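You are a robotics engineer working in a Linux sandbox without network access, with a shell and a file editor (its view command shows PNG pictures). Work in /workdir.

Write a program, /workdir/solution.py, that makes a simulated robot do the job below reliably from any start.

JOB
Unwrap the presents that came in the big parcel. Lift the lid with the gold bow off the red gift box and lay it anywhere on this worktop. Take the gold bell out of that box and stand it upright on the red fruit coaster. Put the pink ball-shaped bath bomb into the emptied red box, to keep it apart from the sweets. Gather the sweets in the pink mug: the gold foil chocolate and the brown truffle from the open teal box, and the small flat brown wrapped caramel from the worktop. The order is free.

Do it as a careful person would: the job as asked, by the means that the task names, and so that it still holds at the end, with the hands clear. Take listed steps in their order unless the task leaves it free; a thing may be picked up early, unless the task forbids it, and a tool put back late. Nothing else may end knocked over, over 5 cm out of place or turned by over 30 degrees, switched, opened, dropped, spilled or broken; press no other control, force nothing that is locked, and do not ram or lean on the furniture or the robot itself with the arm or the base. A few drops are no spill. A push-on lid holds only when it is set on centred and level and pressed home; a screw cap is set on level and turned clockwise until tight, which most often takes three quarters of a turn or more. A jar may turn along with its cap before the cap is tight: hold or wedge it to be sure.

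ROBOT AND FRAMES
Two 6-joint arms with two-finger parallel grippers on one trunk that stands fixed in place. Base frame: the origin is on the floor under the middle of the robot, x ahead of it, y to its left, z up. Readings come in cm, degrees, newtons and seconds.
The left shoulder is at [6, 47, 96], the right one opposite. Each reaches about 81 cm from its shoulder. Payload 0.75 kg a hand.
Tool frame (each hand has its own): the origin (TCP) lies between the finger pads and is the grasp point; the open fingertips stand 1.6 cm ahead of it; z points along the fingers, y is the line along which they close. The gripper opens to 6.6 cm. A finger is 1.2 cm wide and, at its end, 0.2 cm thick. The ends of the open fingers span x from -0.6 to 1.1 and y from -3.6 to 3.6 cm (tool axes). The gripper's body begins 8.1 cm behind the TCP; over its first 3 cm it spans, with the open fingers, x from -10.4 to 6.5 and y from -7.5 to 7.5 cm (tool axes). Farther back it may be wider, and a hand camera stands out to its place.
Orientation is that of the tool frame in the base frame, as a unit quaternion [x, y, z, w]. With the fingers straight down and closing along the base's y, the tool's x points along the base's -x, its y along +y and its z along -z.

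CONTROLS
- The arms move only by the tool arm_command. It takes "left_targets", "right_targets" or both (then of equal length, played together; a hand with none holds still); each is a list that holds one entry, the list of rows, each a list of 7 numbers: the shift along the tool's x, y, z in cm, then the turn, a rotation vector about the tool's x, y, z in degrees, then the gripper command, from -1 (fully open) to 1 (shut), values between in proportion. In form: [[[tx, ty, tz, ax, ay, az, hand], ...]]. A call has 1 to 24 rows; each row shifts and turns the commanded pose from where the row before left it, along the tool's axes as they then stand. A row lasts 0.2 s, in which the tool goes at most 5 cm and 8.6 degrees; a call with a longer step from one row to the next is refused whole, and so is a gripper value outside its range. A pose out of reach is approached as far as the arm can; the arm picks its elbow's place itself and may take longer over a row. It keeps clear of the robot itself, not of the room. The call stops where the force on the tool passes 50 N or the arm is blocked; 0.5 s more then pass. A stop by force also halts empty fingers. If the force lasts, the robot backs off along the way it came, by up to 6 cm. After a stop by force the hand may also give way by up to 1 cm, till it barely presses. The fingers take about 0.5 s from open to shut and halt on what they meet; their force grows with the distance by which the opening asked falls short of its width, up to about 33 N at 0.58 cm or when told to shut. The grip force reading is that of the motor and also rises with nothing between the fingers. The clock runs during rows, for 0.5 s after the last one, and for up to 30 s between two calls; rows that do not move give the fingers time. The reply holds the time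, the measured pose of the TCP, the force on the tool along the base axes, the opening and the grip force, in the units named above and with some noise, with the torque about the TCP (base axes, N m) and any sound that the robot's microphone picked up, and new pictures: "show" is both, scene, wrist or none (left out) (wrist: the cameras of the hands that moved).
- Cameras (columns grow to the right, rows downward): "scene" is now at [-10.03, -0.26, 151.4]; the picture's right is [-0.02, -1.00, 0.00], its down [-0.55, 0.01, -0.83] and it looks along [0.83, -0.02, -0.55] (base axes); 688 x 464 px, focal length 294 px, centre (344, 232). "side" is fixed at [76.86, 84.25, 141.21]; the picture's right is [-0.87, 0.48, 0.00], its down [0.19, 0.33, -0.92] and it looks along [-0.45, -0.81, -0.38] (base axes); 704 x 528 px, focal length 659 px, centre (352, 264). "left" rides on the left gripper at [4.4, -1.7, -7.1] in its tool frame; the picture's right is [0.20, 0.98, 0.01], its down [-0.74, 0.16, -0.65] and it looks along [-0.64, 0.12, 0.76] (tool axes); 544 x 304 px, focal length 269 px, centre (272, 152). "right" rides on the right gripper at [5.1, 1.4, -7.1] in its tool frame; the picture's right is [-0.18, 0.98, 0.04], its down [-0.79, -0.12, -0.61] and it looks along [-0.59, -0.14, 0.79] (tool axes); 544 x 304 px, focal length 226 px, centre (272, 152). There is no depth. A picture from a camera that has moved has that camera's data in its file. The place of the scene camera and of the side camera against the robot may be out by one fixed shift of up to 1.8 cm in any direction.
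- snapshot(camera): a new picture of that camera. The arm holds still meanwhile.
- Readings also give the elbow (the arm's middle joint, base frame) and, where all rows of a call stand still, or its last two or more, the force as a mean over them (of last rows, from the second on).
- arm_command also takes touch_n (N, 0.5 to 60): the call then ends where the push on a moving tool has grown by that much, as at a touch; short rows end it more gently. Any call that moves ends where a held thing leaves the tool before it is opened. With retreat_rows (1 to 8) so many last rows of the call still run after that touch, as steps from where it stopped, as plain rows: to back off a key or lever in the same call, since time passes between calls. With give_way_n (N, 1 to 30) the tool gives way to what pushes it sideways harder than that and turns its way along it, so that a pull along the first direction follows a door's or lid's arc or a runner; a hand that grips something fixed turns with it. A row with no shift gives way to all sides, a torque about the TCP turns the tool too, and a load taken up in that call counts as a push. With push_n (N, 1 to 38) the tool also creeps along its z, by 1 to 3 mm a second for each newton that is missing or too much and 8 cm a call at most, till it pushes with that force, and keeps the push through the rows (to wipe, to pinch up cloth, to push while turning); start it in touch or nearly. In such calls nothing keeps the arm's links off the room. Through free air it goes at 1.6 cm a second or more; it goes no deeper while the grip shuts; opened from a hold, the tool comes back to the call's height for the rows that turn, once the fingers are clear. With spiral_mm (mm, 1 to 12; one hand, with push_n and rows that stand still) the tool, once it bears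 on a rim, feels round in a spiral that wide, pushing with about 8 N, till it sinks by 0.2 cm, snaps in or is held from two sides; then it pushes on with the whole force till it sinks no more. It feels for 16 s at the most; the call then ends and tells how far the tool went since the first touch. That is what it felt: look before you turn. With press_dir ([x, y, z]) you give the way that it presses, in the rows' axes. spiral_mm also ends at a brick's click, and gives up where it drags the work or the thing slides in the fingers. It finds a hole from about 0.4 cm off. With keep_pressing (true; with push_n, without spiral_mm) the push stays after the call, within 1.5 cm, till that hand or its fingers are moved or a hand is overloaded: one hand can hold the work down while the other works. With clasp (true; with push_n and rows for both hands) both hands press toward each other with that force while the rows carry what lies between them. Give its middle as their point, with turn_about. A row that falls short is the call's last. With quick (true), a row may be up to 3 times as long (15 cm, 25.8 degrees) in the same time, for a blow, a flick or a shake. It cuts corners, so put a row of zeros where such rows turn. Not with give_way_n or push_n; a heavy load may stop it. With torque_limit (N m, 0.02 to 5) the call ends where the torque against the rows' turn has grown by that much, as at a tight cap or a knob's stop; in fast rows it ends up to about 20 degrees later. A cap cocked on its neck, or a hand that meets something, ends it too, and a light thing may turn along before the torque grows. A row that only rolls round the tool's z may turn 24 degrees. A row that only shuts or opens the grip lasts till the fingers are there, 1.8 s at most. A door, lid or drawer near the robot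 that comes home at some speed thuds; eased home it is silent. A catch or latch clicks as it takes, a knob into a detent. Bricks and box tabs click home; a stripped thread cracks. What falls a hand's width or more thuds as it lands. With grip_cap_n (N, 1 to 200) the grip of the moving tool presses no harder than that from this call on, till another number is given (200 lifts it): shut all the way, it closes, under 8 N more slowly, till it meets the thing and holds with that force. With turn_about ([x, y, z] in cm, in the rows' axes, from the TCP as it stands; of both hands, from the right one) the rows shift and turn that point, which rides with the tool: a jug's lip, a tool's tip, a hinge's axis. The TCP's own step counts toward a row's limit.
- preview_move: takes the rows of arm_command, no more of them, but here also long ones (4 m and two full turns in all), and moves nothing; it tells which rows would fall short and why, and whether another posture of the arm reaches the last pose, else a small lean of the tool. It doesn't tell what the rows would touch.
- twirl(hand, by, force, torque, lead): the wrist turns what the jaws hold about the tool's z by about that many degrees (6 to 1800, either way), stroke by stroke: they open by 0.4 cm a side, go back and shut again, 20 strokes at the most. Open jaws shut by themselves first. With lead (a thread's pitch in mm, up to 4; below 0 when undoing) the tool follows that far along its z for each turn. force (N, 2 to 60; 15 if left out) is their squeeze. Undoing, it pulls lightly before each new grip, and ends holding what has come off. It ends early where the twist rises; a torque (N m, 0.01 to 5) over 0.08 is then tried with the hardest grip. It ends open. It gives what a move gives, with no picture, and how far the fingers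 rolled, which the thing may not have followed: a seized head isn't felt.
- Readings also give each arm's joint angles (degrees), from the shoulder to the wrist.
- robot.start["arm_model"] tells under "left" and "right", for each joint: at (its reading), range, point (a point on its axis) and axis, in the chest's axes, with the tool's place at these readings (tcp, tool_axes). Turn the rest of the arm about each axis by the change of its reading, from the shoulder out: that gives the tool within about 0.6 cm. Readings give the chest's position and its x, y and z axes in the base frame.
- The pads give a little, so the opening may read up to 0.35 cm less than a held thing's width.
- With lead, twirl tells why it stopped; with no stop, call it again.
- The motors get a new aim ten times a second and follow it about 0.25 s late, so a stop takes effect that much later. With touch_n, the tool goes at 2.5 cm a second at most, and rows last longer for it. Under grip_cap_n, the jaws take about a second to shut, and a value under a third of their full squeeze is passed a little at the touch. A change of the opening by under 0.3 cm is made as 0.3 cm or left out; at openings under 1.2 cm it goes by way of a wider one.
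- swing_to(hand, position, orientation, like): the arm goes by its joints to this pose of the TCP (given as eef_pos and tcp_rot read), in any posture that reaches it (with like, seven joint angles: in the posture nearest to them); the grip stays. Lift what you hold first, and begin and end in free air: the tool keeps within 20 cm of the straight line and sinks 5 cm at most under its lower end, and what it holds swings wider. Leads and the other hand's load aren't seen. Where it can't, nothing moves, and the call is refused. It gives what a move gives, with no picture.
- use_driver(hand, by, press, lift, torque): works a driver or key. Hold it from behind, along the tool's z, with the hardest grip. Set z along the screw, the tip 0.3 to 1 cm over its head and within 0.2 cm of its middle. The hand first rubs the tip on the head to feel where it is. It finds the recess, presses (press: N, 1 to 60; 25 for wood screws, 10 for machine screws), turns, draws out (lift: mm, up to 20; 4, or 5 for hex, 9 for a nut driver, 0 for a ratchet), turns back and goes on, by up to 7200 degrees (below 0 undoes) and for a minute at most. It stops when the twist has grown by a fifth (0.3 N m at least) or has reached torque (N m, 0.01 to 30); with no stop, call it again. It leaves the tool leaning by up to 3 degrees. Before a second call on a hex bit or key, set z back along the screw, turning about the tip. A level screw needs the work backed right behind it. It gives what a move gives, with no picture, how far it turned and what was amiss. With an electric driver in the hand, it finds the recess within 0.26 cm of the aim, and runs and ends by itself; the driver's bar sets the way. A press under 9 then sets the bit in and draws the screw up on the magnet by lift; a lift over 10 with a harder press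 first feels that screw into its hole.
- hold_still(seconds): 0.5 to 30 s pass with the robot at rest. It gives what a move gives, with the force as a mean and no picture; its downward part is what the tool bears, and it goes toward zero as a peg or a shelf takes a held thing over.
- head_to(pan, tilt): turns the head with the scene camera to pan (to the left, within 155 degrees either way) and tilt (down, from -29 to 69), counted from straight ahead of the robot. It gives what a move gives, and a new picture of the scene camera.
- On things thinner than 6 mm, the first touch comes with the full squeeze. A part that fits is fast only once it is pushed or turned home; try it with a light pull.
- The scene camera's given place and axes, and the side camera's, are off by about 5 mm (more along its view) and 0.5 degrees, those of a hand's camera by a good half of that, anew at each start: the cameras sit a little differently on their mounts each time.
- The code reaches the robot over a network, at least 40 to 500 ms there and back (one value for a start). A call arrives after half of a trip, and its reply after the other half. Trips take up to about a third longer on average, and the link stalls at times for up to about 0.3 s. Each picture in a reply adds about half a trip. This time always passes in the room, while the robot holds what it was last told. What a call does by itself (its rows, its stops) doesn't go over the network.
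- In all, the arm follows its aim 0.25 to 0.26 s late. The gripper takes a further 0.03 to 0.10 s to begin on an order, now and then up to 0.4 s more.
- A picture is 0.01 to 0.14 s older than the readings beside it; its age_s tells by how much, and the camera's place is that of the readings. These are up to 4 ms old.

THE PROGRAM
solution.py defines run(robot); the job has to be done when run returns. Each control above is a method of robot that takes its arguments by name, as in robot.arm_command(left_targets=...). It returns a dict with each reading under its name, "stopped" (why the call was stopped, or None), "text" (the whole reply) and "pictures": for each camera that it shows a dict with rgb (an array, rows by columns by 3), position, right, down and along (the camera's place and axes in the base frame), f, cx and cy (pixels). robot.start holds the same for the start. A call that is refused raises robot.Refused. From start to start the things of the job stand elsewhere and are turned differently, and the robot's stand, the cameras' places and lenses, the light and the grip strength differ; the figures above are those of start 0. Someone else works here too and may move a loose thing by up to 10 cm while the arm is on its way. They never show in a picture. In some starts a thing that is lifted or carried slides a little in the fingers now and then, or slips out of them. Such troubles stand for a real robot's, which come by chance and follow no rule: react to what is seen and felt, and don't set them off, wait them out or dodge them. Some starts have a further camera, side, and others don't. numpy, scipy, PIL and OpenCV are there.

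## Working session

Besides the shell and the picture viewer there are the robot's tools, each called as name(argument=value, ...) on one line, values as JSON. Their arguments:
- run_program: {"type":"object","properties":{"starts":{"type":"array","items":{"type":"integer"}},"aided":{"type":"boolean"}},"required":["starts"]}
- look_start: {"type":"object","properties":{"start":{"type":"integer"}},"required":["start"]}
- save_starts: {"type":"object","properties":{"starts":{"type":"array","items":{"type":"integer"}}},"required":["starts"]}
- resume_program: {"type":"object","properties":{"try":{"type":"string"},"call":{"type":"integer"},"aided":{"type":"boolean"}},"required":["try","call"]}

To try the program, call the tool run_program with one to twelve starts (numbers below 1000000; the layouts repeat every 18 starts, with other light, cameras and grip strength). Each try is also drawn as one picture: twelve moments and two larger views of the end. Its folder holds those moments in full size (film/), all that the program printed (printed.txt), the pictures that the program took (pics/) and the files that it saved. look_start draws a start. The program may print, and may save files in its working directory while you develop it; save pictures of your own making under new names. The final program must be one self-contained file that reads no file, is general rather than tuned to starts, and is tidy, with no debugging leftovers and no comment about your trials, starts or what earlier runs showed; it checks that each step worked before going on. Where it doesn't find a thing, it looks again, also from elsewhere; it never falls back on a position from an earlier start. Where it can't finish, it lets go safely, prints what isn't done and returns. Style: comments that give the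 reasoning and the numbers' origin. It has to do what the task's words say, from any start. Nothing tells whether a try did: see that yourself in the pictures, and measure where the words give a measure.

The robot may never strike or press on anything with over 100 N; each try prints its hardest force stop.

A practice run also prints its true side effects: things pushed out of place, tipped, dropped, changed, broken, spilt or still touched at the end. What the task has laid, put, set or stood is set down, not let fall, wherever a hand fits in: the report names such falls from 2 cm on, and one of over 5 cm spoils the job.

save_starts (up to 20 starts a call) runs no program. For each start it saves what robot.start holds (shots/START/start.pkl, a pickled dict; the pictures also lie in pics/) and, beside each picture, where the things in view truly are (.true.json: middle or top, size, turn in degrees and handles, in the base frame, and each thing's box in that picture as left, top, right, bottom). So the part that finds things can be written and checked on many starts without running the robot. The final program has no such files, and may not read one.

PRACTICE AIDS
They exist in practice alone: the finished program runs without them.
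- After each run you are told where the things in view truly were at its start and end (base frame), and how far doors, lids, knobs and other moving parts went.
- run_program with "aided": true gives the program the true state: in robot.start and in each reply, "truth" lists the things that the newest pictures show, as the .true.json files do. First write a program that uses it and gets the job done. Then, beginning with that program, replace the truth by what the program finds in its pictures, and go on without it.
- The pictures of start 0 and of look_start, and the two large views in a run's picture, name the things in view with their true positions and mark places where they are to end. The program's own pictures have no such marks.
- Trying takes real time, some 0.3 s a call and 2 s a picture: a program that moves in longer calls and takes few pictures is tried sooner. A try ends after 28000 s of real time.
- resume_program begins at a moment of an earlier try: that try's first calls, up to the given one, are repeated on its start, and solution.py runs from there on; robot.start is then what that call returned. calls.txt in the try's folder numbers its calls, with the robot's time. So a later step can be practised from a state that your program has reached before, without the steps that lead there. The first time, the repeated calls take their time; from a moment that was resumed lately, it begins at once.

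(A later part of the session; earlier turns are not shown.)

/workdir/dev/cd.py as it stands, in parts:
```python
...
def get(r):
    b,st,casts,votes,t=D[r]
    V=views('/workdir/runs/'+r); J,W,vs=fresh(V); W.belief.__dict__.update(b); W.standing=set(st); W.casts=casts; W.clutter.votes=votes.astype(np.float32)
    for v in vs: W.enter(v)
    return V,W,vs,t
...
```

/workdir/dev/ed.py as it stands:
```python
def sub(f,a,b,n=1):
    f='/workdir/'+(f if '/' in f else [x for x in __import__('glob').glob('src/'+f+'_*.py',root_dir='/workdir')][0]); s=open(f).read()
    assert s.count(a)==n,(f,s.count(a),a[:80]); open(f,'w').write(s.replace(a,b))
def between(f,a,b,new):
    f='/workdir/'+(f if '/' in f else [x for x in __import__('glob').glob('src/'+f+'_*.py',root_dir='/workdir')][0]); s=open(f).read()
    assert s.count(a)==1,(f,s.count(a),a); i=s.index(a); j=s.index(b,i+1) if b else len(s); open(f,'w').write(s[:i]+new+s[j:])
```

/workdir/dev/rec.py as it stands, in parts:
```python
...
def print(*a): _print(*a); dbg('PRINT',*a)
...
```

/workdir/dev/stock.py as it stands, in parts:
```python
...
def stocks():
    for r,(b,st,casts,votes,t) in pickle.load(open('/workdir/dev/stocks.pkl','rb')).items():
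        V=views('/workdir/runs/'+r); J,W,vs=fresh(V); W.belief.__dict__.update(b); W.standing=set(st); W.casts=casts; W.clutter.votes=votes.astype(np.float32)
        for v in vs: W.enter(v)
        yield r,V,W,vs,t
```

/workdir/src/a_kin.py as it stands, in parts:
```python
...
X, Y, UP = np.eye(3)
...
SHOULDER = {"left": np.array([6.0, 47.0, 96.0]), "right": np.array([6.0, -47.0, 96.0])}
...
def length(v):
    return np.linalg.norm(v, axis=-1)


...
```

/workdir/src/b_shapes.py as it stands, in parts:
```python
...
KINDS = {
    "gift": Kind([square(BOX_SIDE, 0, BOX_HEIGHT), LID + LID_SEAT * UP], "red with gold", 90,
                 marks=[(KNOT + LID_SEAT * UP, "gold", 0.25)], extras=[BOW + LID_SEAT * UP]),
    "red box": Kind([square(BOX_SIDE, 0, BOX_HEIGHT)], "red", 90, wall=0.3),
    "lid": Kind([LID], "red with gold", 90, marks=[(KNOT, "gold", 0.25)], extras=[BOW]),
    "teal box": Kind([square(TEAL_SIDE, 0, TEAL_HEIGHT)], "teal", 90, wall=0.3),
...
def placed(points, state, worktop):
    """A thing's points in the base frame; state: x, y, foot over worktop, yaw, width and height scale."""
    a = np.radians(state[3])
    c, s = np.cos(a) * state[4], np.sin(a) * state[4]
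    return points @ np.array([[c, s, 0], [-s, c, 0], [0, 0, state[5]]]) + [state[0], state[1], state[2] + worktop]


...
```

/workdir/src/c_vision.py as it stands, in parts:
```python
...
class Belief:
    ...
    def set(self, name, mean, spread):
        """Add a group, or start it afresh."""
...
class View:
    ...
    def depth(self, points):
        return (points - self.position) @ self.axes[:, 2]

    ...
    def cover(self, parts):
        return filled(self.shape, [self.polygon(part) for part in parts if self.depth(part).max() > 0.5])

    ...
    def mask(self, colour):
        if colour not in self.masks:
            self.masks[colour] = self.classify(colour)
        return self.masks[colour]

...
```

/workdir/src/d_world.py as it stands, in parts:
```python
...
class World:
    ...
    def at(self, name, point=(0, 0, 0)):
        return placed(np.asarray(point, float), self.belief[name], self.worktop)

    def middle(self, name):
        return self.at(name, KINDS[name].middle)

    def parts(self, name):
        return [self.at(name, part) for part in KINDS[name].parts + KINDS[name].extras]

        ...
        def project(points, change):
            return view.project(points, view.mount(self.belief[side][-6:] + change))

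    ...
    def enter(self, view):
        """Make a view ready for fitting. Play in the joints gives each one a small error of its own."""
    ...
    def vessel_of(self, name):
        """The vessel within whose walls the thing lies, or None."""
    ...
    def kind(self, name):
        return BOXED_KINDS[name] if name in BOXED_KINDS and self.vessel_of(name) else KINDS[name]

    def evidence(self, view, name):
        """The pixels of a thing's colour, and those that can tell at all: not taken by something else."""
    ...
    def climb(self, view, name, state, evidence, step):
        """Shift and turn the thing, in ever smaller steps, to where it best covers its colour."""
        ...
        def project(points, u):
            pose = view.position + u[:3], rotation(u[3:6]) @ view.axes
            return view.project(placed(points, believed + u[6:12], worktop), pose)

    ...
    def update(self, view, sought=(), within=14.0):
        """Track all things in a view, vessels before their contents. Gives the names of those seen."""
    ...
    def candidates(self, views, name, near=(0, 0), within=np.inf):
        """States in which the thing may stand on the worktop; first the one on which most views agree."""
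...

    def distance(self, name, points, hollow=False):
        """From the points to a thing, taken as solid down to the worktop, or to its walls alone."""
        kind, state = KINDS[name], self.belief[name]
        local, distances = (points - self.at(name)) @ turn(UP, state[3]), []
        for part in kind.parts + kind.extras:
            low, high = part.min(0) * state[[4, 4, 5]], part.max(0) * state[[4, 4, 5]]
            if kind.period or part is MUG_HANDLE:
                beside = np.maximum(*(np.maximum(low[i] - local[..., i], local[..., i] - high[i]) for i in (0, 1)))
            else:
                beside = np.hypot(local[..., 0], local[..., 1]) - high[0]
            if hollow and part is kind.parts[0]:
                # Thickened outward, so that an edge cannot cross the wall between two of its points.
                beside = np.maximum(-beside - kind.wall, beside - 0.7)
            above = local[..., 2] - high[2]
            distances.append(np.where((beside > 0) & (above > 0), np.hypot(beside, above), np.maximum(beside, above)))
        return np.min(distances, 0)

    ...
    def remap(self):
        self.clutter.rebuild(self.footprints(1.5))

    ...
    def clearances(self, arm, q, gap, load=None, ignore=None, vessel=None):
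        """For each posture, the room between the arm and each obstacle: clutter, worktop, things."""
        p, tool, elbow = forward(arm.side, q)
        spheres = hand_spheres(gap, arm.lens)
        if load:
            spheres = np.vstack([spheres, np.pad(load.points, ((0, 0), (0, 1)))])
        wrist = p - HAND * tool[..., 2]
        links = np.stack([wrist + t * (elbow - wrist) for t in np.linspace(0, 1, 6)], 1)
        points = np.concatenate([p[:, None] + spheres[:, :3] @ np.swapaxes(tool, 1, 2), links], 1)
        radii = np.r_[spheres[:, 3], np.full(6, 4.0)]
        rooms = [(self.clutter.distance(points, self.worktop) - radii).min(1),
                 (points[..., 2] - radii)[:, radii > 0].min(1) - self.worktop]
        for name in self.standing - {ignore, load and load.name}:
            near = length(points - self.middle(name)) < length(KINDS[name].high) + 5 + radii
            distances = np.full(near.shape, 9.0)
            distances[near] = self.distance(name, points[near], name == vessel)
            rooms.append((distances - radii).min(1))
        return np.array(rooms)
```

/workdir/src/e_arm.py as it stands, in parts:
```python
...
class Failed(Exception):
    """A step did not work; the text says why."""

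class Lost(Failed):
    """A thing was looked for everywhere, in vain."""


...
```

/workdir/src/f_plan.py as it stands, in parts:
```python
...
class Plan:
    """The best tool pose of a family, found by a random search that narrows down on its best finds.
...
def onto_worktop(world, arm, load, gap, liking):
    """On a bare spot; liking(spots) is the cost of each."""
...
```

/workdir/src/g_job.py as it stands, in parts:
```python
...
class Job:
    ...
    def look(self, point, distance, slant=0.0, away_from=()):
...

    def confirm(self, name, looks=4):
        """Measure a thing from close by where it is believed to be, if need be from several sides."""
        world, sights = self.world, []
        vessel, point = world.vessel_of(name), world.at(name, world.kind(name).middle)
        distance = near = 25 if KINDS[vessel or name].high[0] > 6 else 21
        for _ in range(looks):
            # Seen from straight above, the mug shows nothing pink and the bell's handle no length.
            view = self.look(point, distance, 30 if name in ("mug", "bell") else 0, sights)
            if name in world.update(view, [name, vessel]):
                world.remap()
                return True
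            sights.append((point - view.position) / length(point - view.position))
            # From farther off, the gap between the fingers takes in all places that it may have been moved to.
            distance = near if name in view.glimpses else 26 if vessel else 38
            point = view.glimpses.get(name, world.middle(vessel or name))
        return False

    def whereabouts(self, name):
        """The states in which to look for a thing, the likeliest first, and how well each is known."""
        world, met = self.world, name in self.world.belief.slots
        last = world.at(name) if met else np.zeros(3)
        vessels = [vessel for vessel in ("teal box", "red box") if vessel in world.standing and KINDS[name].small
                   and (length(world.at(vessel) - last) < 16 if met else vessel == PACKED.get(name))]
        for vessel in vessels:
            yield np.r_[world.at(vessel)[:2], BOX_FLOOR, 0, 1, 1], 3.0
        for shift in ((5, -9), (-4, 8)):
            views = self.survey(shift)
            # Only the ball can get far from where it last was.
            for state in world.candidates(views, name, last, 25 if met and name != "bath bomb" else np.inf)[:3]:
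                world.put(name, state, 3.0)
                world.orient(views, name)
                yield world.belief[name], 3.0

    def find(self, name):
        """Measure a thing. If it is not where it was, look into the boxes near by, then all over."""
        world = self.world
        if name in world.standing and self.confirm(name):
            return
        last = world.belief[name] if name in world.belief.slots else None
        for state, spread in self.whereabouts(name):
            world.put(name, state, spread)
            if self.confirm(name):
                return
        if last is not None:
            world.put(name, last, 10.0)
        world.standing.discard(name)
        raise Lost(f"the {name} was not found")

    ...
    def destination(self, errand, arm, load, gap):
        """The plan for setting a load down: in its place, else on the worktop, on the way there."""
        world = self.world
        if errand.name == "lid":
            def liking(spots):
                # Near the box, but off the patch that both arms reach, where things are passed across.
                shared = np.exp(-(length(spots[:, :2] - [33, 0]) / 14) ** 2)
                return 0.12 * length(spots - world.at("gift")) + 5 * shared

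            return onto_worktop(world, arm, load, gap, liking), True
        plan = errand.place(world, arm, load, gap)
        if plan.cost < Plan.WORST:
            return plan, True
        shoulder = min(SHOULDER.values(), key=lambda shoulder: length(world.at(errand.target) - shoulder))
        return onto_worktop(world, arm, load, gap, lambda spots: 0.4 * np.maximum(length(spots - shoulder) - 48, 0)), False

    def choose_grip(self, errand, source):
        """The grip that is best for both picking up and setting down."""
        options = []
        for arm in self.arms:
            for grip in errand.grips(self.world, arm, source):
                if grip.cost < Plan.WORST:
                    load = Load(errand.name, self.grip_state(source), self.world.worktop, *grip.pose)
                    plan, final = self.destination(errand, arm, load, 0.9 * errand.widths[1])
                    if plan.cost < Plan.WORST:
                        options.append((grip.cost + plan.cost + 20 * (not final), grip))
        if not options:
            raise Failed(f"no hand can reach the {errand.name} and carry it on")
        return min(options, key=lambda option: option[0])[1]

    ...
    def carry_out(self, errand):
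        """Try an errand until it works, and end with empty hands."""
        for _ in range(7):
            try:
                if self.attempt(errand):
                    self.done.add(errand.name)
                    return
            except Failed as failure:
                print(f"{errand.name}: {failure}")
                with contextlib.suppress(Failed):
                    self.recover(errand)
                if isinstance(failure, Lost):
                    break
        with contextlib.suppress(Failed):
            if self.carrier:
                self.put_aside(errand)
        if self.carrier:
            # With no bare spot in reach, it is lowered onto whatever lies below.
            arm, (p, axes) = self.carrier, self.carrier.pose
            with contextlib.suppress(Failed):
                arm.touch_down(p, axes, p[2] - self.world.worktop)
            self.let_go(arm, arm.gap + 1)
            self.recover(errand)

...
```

View /tmp/m.png

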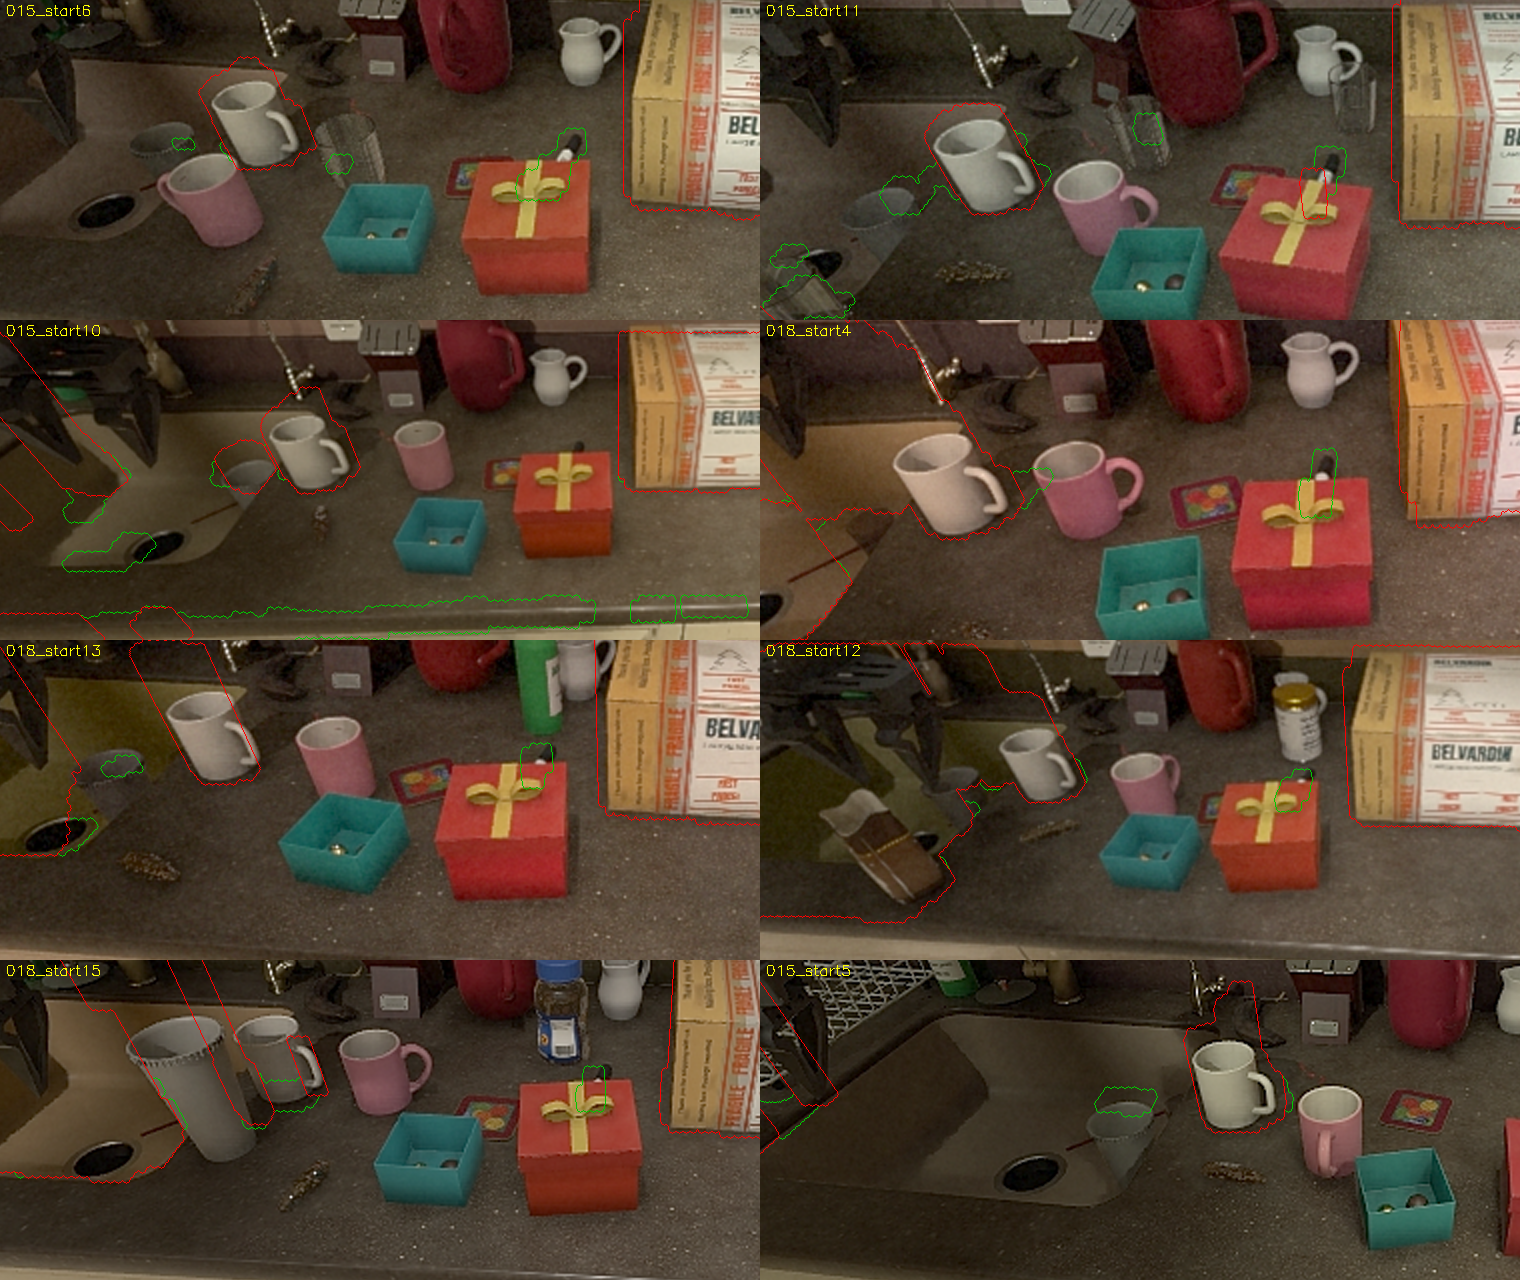

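```bash
cd /workdir && cat > dev/bare.py <<'E'
import sys; sys.path.insert(0,'/workdir/dev')
from cd import *
C=[('015_start6',(60,38,5)),('015_start11',(66,36,5)),('015_start11',(34,64,5)),('018_start1',(44,-60,5)),('018_start8',(51,-47,5)),('018_start15',(58,54,6)),('015_start5',(56,45,0))]
def one(c):
    V,W,vs,t=get(c[0]); row=[]
    for v in vs:
        W.enter(v); p=np.add(c[1],W.worktop*UP); uv=v.project(p)
        if v.depth(p)<3 or not(0<uv[0]<v.shape[1] and 0<uv[1]<v.shape[0]) or not v.clear[int(uv[1]),int(uv[0])]: continue
        s=v.f/v.depth(p); k=150/(22*s); M=np.array([[k,0,75-k*uv[0]],[0,k,75-k*uv[1]]])
        im=cv2.warpAffine(np.clip(v.rgb[...,::-1].astype(float)**.7*255**.3,0,255).astype(np.uint8),M,(150,150),flags=cv2.INTER_CUBIC); m=cv2.warpAffine(v.mask('bare').astype(np.uint8),M,(150,150))
        b=im.copy(); b[m==0,2]=255; row+=[im,b]
    return np.hstack((row+[np.zeros((150,150,3),np.uint8)]*10)[:10])
if __name__=='__main__': cv2.imwrite('/tmp/m.png',np.vstack(mp.Pool().map(one,C)))
E
python dev/bare.py
```

```text
(no output)
```

View /tmp/m.png

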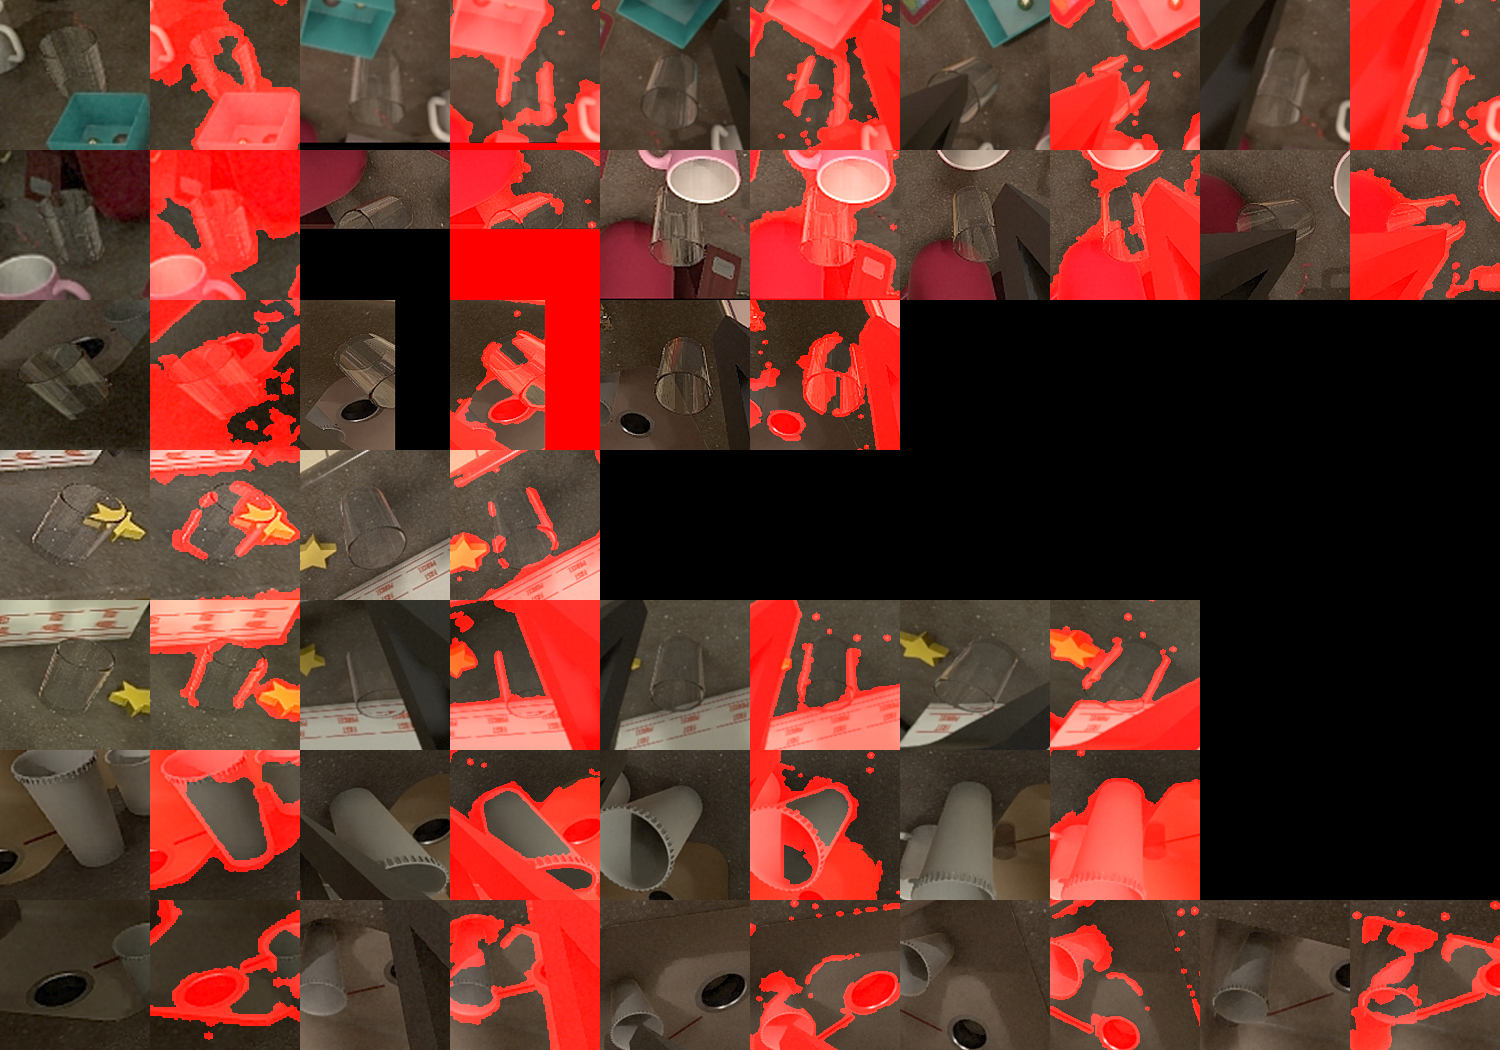

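```bash
cd /workdir && PYTHONPATH=dev python - <<'E'
from ed import *
between('g','    def confirm(','    def whereabouts(','''    def confirm(self, name):
        """Measure a thing from close by where it is believed to be, if need be from several sides."""
        world, sights, ragged = self.world, [], KINDS[name].ragged
        vessel, point = world.vessel_of(name), world.at(name, world.kind(name).middle)
        distance = near = 25 if KINDS[vessel or name].high[0] > 6 else 21
        for _ in range(5 if ragged else 4):
            # Seen from straight above, the mug shows nothing pink and the bell's handle no length.
            view, before = self.look(point, distance, 30 if name in ("mug", "bell") else 0, sights), world.at(name)
            if name in world.update(view, [name, vessel]):
                # From one side alone, something else may pass for the caramel: a new place needs a second look.
                if not ragged or length(world.at(name) - before) < 1.5:
                    world.remap()
                    return True
                view.glimpses[name] = world.middle(name)
            sights.append((point - view.position) / length(point - view.position))
            # From farther off, the gap between the fingers takes in all places that it may have been moved to.
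            distance = near if name in view.glimpses else 26 if vessel else 38
            point = view.glimpses.get(name, world.middle(vessel or name))
        return False

''')
sub('g','''            # Only the ball can get far from where it last was.
            for state in world.candidates(views, name, last, 25 if met and name != "bath bomb" else np.inf)[:3]:
''','''            # Things stay near where they last were; but a ball rolls, and the caramel may have been mistaken.
            within = 25 if met and name not in ("bath bomb", "caramel") else np.inf
            for state in world.candidates(views, name, last, within)[:3]:
''')
sub('e','''class Lost(Failed):
    """A thing was looked for everywhere, in vain."""''','''class Hopeless(Failed):
    """As things stand, trying again would not help."""''')
sub('g','raise Lost(','raise Hopeless(')
sub('g','isinstance(failure, Lost)','isinstance(failure, Hopeless)')
sub('g','raise Failed(f"no hand can reach the','raise Hopeless(f"no hand can reach the')
sub('d','''    def distance(self, name, points, hollow=False):
        """From the points to a thing, taken as solid down to the worktop, or to its walls alone."""''','''    def distance(self, name, points, padding=None):
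        """From the points to a thing, taken as solid down to the worktop; or to its walls, padded outward."""''')
sub('d','''            if hollow and part is kind.parts[0]:
                # Thickened outward, so that an edge cannot cross the wall between two of its points.
                beside = np.maximum(-beside - kind.wall, beside - 0.7)
''','''            if padding is not None and part is kind.parts[0]:
                beside = np.maximum(-beside - kind.wall, beside - padding)
''')
sub('d','''        for name in self.standing - {ignore, load and load.name}:
''','''        # The fingers and the load belong inside the vessel, so for them its outside counts as wall.
        padding = np.broadcast_to(np.where(radii > 0, 0.7, 3.0), points.shape[:2])
        for name in self.standing - {ignore, load and load.name}:
''')
sub('d','self.distance(name, points[near], name == vessel)','self.distance(name, points[near], padding[near] if name == vessel else None)')
E
cat dev/route.py; ls runs/018_start4/state* runs/015_start0/state*
```

```text
# offline: plan each errand of recorded states and print the carried route's heights
import sys,zlib,time; sys.path.insert(0,'/workdir/dev')
from load import *
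src(globals()); np.set_printoptions(precision=1,suppress=True,linewidth=220)
def job(f):
    st=pickle.loads(zlib.decompress(open(f,'rb').read())); J=Job.__new__(Job); W=World.__new__(World); J.world=W
    J.__dict__.update(st['job']); W.__dict__.update(st['world']); W.belief=Belief(); W.belief.__dict__.update(st['belief']); W.clutter=Clutter(); W.clutter.votes=st['votes'].astype(np.float32); W.remap(); W.arms={}
    for s in SHOULDER:
        a=Arm.__new__(Arm); a.__dict__.update(st['arms'][s]); a.belief=W.belief; a.load=None; W.arms[s]=a
    J.arms=list(W.arms.values()); return J,W,[e for e in ERRANDS if e.name==st['errand']][0]
if __name__=='__main__':
  for f in sorted(sum([glob.glob('/workdir/runs/'+a) for a in sys.argv[1:]],[])):
    J,W,e=job(f); source='gift' if e.name=='lid' else e.name
    if source not in W.standing:
        if e.name!='bell': continue
        W.put('bell',np.r_[W.at('red box')[:2],.4,0,1,1],.1)
    g=J.choose_grip(e,source); a=g.arm; p,ax=g.pose; a.load=Load(e.name,J.grip_state(source),W.worktop,p,ax); W.standing.discard(source)
    if source=='gift': W.put('red box',W.belief['gift'],.5)
    a.gap=.9*e.widths[1]; q=a.posture(p+UP*(KINDS[g.vessel].high[2]+1.5 if g.vessel else 4),ax); a.motors=q-a.error(q)
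    pl,final=J.destination(e,a,a.load,a.gap); p,ax=pl.pose; low=(p+a.load.points@ax.T)[:,2].min()-W.worktop
    rise=KINDS[pl.vessel].high[2]+2-low if pl.vessel else 3
    t=time.time(); r=np.array(plan_route(W,a,a.posture(p+(rise+1.5)*UP,ax))); t=time.time()-t
    P,A,_=forward(a.side,r); h=P[:,2]+(A[:,2]@a.load.points.T).min(1)-W.worktop; s=np.r_[0,np.cumsum(length(np.diff(P,axis=0)))]
    rm=W.clearances(a,r,a.gap,a.load)
    print(f.split('start')[1].split('/')[0],e.name[:4],final,'%.1fs cost %.1f'%(t,g.cost),P[0,:2].round(),P[-1,:2].round(),'room %.1f %.1f'%(rm[0].min(),rm[1:].min()),'h',*np.interp(np.arange(0,s[-1],3),s,h).round().astype(int))
runs/015_start0/state_137_lid.pkl
runs/015_start0/state_175_bell.pkl
runs/015_start0/state_217_bath.pkl
runs/015_start0/state_26_truf.pkl
runs/015_start0/state_62_foil.pkl
runs/015_start0/state_98_cara.pkl
runs/018_start4/state_107_cara.pkl
runs/018_start4/state_180_lid.pkl
runs/018_start4/state_216_bell.pkl
runs/018_start4/state_256_bath.pkl
runs/018_start4/state_26_truf.pkl
runs/018_start4/state_66_foil.pkl
```

```bash
cd /workdir && sed -i "s|    J,W,e=job(f); o=|    J,W,e=job(f)\n    if 'bath bomb' not in W.standing: return f+' no bomb'\n    o=|" /tmp/b.py && python /tmp/b.py; python - <<'E'
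import pickle
D=pickle.load(open('/workdir/dev/stocks.pkl','rb'))
print({r:{'gift','teal box','mug','coaster','bath bomb'}-set(d[1]) for r,d in D.items() if {'gift','teal box','mug','coaster','bath bomb'}-set(d[1])})
E
```

```text
0 bomb [ 43. -38.] box [45. -4.] | l g99 p31 [-25.3  -2.2   0.5   0.9   0.4] dy1 rm-0.24 | r g1 p15 [-12.6   8.9   0.9  -0.1   1.2] dy0 rm0.14
10 bomb [ 52. -31.] box [55. 10.] | l g99 p16 [-23.8   4.9   0.9  -0.7   0.9] dy-4 rm0.07 | r g0
11 bomb [ 35. -22.] box [42. 10.] | l g4 p10 [9.4 5.  0.1 1.  0.9] dy45 rm0.28 | r g0 p64 [34.2  3.4 -1.1 -0.9  1.2] dy3 rm-0.50
2 bomb [ 30. -34.] box [40.  3.] | l g99 p11 [0.9 3.3 0.  1.5 0.8] dy0 rm0.19 | r g0 p18 [-18.4  -3.7  -0.1   0.8   1. ] dy5 rm0.03
3 bomb [ 52. -21.] box [51. 13.] | l g99 p11 [ 6.  -2.5 -0.5  1.4  0.9] dy2 rm0.26 | r g1
5 bomb [ 36. -67.] box [ 44. -22.] | l g99 | r g5 p11 [-7.9  7.1 -0.1 -1.5  1. ] dy-44 rm0.22
6 bomb [ 42. -29.] box [48. 12.] | l g99 p12 [ 1.8  0.6 -0.2  0.1  1.2] dy-1 rm0.25 | r g7
7 bomb [ 29. -28.] box [43.  5.] | l g99 p9 [ 1.7 -7.1  0.4 -0.9  0.2] dy44 rm0.23 | r g0 p16 [26.1 -3.4  0.2 -1.3  1.1] dy-0 rm0.12
1 bomb [ 44. -32.] box [44. -1.] | l g99 p14 [-25.9   0.5   1.3  -0.1   0.6] dy3 rm0.10 | r g0 p13 [-22.2  -0.4  -0.2   0.4   0.4] dy3 rm0.10
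13 bomb [ 40. -27.] box [52. 14.] | l g99 p13 [-7.8  1.5 -0.1  0.6  0.3] dy1 rm0.07 | r g9
14 bomb [ 43. -25.] box [42.  9.] | l g99 p12 [-0.1 -7.3 -0.7  1.3  1.1] dy-0 rm0.23 | r g6 p66 [35.   2.  -0.5 -0.6  0. ] dy-1 rm-0.54
14 bomb [36. -8.] box [41.  6.] | l g5 p11 [-0.7  0.8  0.3  1.9  1.2] dy0 rm0.24 | r g5 p17 [24.6 -4.   0.1 -1.2  1.2] dy2 rm0.08
15 bomb [ 46. -36.] box [53.  5.] | l g99 p17 [-27.5   6.3   0.3  -1.    0.4] dy-4 rm-0.01 | r g0
16 bomb [ 45. -29.] box [39.  4.] | l g99 p12 [-0.6  4.1 -1.  -0.2  1.1] dy0 rm0.20 | r g1 p18 [-25.3  -1.1  -0.4  -0.5   0.5] dy2 rm0.01
17 bomb [ 32. -25.] box [43.  9.] | l g99 p10 [-12.   -9.6  -0.7  -1.9   0.8] dy44 rm0.30 | r g0 p48 [34.4  3.6 -1.1 -0.8  0.6] dy1 rm-0.40
runs/018_start4/state_256_bath.pkl no bomb
8 bomb [ 48. -24.] box [48. 13.] | l g99 p9 [ 5.7 -6.5  0.7 -0.5  0.5] dy44 rm0.22 | r g0
9 bomb [ 29. -30.] box [41.  8.] | l g99 p10 [ 7.8 -6.5 -0.1 -0.9  0.6] dy-45 rm0.20 | r g0 p46 [35.   7.1 -0.4  1.   0.2] dy8 rm-0.40
{'018_start16': {'mug'}, '018_start4': {'bath bomb'}}
```

```bash
cd /workdir && PYTHONPATH=dev python - <<'E'
from ed import *
sub('g','''        if plan.cost < Plan.WORST:
            return plan, True
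        shoulder = min(SHOULDER.values(), key=lambda shoulder: length(world.at(errand.target) - shoulder))
        return onto_worktop(world, arm, load, gap, lambda spots: 0.4 * np.maximum(length(spots - shoulder) - 48, 0)), False
''','''        nearest = min(SHOULDER, key=lambda side: length(world.at(errand.target) - SHOULDER[side]))
        # A tight fit is put up with only if the other hand would do no better.
        if plan.cost < Plan.WORST * (1 if arm.side == nearest else 0.65):
            return plan, True

        def stretch(spots):
            return 0.4 * np.maximum(length(spots - SHOULDER[nearest]) - 48, 0)

        return onto_worktop(world, arm, load, gap, stretch), False
''')
E
cat > /tmp/ch.py <<'E'
import sys; sys.path.insert(0,'/workdir/dev')
from cd import *
def one(c):
    r,name=c; V,W,vs,t=get(r); b=[d['belief'] for d in V if d['tag']==[name,None]][1]; st=b['mean'][b['slots'][name]]; row=[]
    for v in vs:
        W.enter(v); p=placed(KINDS[name].middle,st,W.worktop); uv=v.project(p)
        if v.depth(p)<3 or not(0<uv[0]<v.shape[1] and 0<uv[1]<v.shape[0]) or not v.clear[int(uv[1]),int(uv[0])]: continue
        s=v.f/v.depth(p); k=150/(18*s); M=np.array([[k,0,75-k*uv[0]],[0,k,75-k*uv[1]]])
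        im=cv2.warpAffine(v.rgb[...,::-1],M,(150,150),flags=cv2.INTER_CUBIC); m=cv2.warpAffine(v.mask(KINDS[name].colour).astype(np.uint8),M,(150,150))
        x=im.copy(); x[m>0,1]=255; s=W.climb(v,name,st,W.evidence(v,name),1); cv2.putText(x,f'{s.score:.2f} {s.fill:.2f} {s.seen:.2f}',(1,10),0,.4,(0,255,255)); row+=[im,x]
        c=v.cover([placed(KINDS[name].parts[0]*[.8,.8,.6 if name=='mug' else .9],st,W.worktop)])&v.clear
        print(r,v.camera,*[np.percentile(z[c],[15,50,85]).round(2).tolist() for z in(v.redness,v.blueness,v.light)])
    return np.hstack((row+[np.zeros((150,150,3),np.uint8)]*10)[:10])
cv2.imwrite('/tmp/m.png',np.vstack([one(c) for c in[('018_start16','mug'),('018_start4','bath bomb')]]))
E
python /tmp/ch.py
```

```text
018_start16 scene [0.36, 0.41, 0.43] [0.3, 0.34, 0.36] [0.23, 0.53, 0.7]
018_start16 left [0.34, 0.36, 0.38] [0.3, 0.32, 0.33] [0.62, 0.83, 0.93]
018_start16 left [-0.05, 0.04, 0.39] [0.02, 0.11, 0.27] [-0.5, 0.34, 0.65]
018_start16 left [-0.1, -0.06, 0.39] [0.11, 0.16, 0.22] [0.27, 0.69, 0.88]
018_start4 scene [-0.07, 0.01, 0.09] [0.27, 0.31, 0.35] [0.98, 1.32, 1.43]
018_start4 right [-0.0, 0.02, 0.1] [-0.01, 0.02, 0.24] [-0.14, 0.09, 1.05]
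```

View /tmp/m.png

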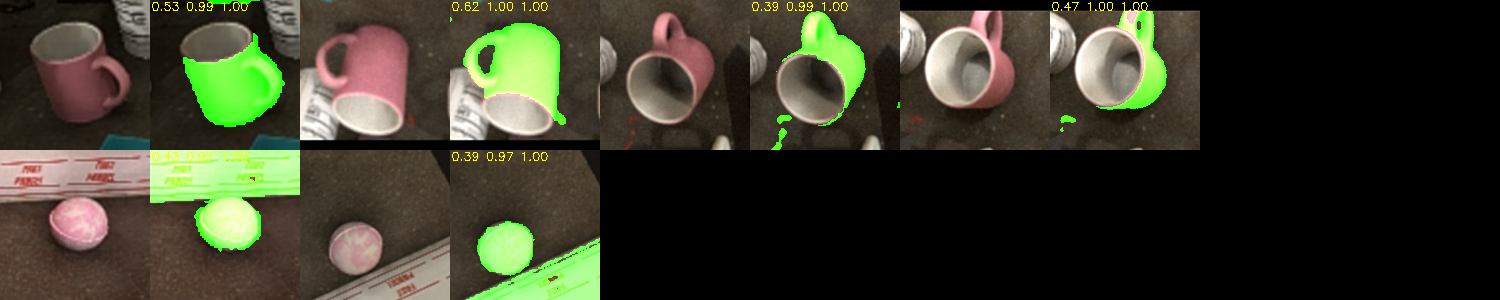

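```bash
cd /workdir && cat dev/reg.py && (time python dev/reg.py '015*' '018_start1' '018_start1[3456]' '018_start[48]') 2>&1 | tail -25 | cut -c1-260 > /tmp/reg0.txt; cat /tmp/reg0.txt
```

```text
# offline regression: replay each recorded look with the belief it had; list misses and wrong finds
import sys,os; sys.path.insert(0,'/workdir/dev')
from load import *
src(globals()); np.set_printoptions(precision=1,suppress=True,linewidth=200)
exec('def _draw'+open('/workdir/dev/rec.py').read().split('def _draw')[1].split('def _wrap')[0])
os.system('rm -rf /tmp/reg; mkdir -p /tmp/reg'); tot={}
for r in sorted(sum([glob.glob('/workdir/runs/'+a) for a in sys.argv[1:]],[])):
    V=views(r); offs=[]; out=[]
    for d in V[18:]:
        b=d['belief']
        for n,k in(('teal box','teal box'),('gift','red box'),('coaster','coaster')):
            if n in d['standing'] and k in d['T']: offs.append(b['mean'][b['slots'][n]][:2]-d['T'][k][:2])
    if not offs: continue
    off=np.median(offs,0)
    for d in V:
        if isinstance(d['tag'],str) or not 0<len(d['tag'])<3 or d['n']<=20: continue
        n=d['tag'][0]; k=n.replace('gift','red box')
        if k not in d['T'] or n not in d['standing']: continue
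        W,v=restore(globals(),d); e0=length(W.at(n)[:2]-off-d['T'][k][:2]); seen=W.update(v,d['tag']); e1=length(W.at(n)[:2]-off-d['T'][k][:2])
        bad='WRONG' if n in seen and e1>0.6 else ('GONE' if W.gone(v,n) and e0<1 else 'miss') if n not in seen else ''
        if e0>15 and n not in seen: continue
        tot.setdefault(n,[0,0])[0]+=1; tot[n][1]+=bool(bad)
        if bad:
            s=Sighting(v,KINDS[n],W.belief[n],W.worktop,W.evidence(v,n))
            out.append(f"{d['n']}{v.camera[0]}:{n[:4]} {bad} e{e0:.1f}>{e1:.1f} s{s.score:.2f} f{s.fill:.2f}"); im=_draw(W,v,seen).copy()
            os.makedirs(f"/tmp/reg/{r.split('/')[-1]}",exist_ok=True); cv2.imwrite(f"/tmp/reg/{r.split('/')[-1]}/v{d['n']}.jpg",im)
    print(r.split('/')[-1],'; '.join(out[:24]))
print(tot)
015_start0 32l:mug GONE e0.3>0.3 s0.00 f0.00; 42l:mug GONE e0.3>0.3 s0.00 f0.00; 52l:mug GONE e0.3>0.3 s0.00 f0.00; 56r:gift miss e0.2>0.2 s0.11 f0.89; 57r:gift miss e0.2>0.2 s0.08 f0.88; 68s:coas miss e0.1>0.1 s-0.04 f0.99
015_start10 82s:coas miss e0.0>0.0 s-0.09 f0.96; 96l:bath miss e0.1>0.1 s-0.06 f0.88; 97l:bath miss e0.1>0.1 s-0.21 f0.73; 98l:bath miss e0.1>0.1 s-0.46 f0.56
015_start11 32l:mug GONE e0.2>0.2 s0.00 f0.00; 42l:mug GONE e0.2>0.2 s0.00 f0.00; 52l:mug GONE e0.2>0.2 s0.00 f0.00; 56l:gift miss e0.1>0.1 s-0.02 f0.37; 57l:gift miss e0.1>0.1 s-0.01 f0.37; 74l:bath miss e0.3>0.3 s-0.16 f0.90
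015_start2 32l:mug GONE e0.3>0.2 s0.00 f0.00; 36l:foil miss e0.2>0.2 s0.04 f0.59; 42l:mug GONE e0.2>0.2 s0.00 f0.00; 46l:cara WRONG e0.4>14.4 s0.44 f0.84; 52l:mug GONE e0.2>0.2 s0.00 f0.00; 72l:red  miss e0.2>0.2 s0.22 f0.60; 73l:red  miss e0.2>0.2 s0.18 f0.57
015_start3 27l:truf miss e0.2>0.2 s0.20 f0.70; 32l:mug GONE e0.1>0.1 s0.00 f0.00; 46l:mug GONE e0.2>0.2 s0.00 f0.00; 56l:mug GONE e0.2>0.2 s0.00 f0.00; 60l:gift miss e0.1>0.1 s0.13 f0.65; 61l:gift miss e0.1>0.1 s0.12 f0.65
015_start5 26r:truf miss e0.3>0.3 s0.00 f0.00; 28r:truf miss e0.3>0.3 s-0.01 f0.17; 32l:mug miss e0.2>0.3 s-0.17 f1.00; 42l:mug miss e0.3>0.3 s-0.20 f0.94; 52l:mug miss e0.1>0.1 s-0.31 f1.00; 64r:lid miss e0.4>0.4 s0.21 f0.66; 80r:bath WRONG e0.8>0.8 s0.78 f1.
015_start6 26l:truf miss e0.2>0.2 s0.09 f0.89; 32l:mug GONE e0.3>0.3 s0.00 f0.00; 36l:foil miss e0.1>0.1 s-0.02 f0.31; 38l:foil miss e0.1>0.1 s0.19 f0.74; 42l:mug GONE e0.3>0.3 s0.00 f0.00; 45l:cara WRONG e1.1>1.0 s0.45 f0.83; 46l:cara WRONG e1.0>1.0 s0.39 f0.
015_start7 32l:mug GONE e0.1>0.1 s0.00 f0.00; 42l:mug GONE e0.1>0.1 s0.00 f0.00; 52l:mug GONE e0.1>0.1 s0.00 f0.00; 55r:gift miss e0.1>0.1 s0.36 f0.99; 56r:gift miss e0.0>0.0 s0.00 f0.95; 57r:gift miss e0.0>0.0 s0.02 f0.87
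018_start1 38l:foil miss e0.1>0.1 s0.09 f0.78; 62r:gift miss e0.1>0.1 s0.12 f0.52; 63r:gift miss e0.1>0.1 s0.12 f0.53; 72l:bell GONE e0.2>0.2 s-0.02 f0.34; 78l:bell miss e0.2>0.2 s0.02 f0.42; 84l:red  miss e0.2>0.2 s0.24 f0.59
018_start13 
018_start14 31s:mug miss e0.2>0.2 s0.32 f1.00; 55s:mug miss e0.2>0.2 s0.09 f1.00; 74s:coas miss e0.1>0.1 s-0.01 f0.86; 114l:bath WRONG e0.4>0.7 s0.32 f0.97
018_start15 55s:mug miss e0.2>0.2 s-0.15 f1.00; 74s:coas miss e0.1>0.1 s0.04 f0.89; 80r:bath WRONG e0.5>0.6 s0.82 f0.93; 81r:bath WRONG e0.6>0.7 s0.51 f0.73; 82r:bath miss e0.7>0.7 s0.17 f0.52; 94l:bath WRONG e0.5>0.7 s0.77 f0.86
018_start16 37l:foil miss e0.2>0.2 s0.37 f0.59; 39l:foil miss e0.2>0.2 s-0.04 f0.22; 75s:coas miss e0.1>0.1 s0.21 f0.92; 100l:red  miss e2.2>2.2 s-0.10 f0.41; 101l:red  miss e2.2>2.2 s-0.07 f0.35
018_start4 89r:bath miss e0.4>0.4 s0.34 f0.99
018_start8 38l:foil miss e0.2>0.2 s-0.01 f0.29; 50l:cara WRONG e0.5>10.8 s0.49 f0.96; 88l:bath miss e0.3>0.3 s0.12 f0.51
{'teal box': [12, 0], 'foil chocolate': [63, 7], 'mug': [131, 24], 'truffle': [48, 4], 'caramel': [48, 6], 'gift': [48, 11], 'lid': [16, 1], 'coaster': [30, 6], 'bell': [68, 2], 'red box': [55, 5], 'bath bomb': [92, 15]}

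real	4m18.458s
user	4m12.797s
sys	0m7.533s
```

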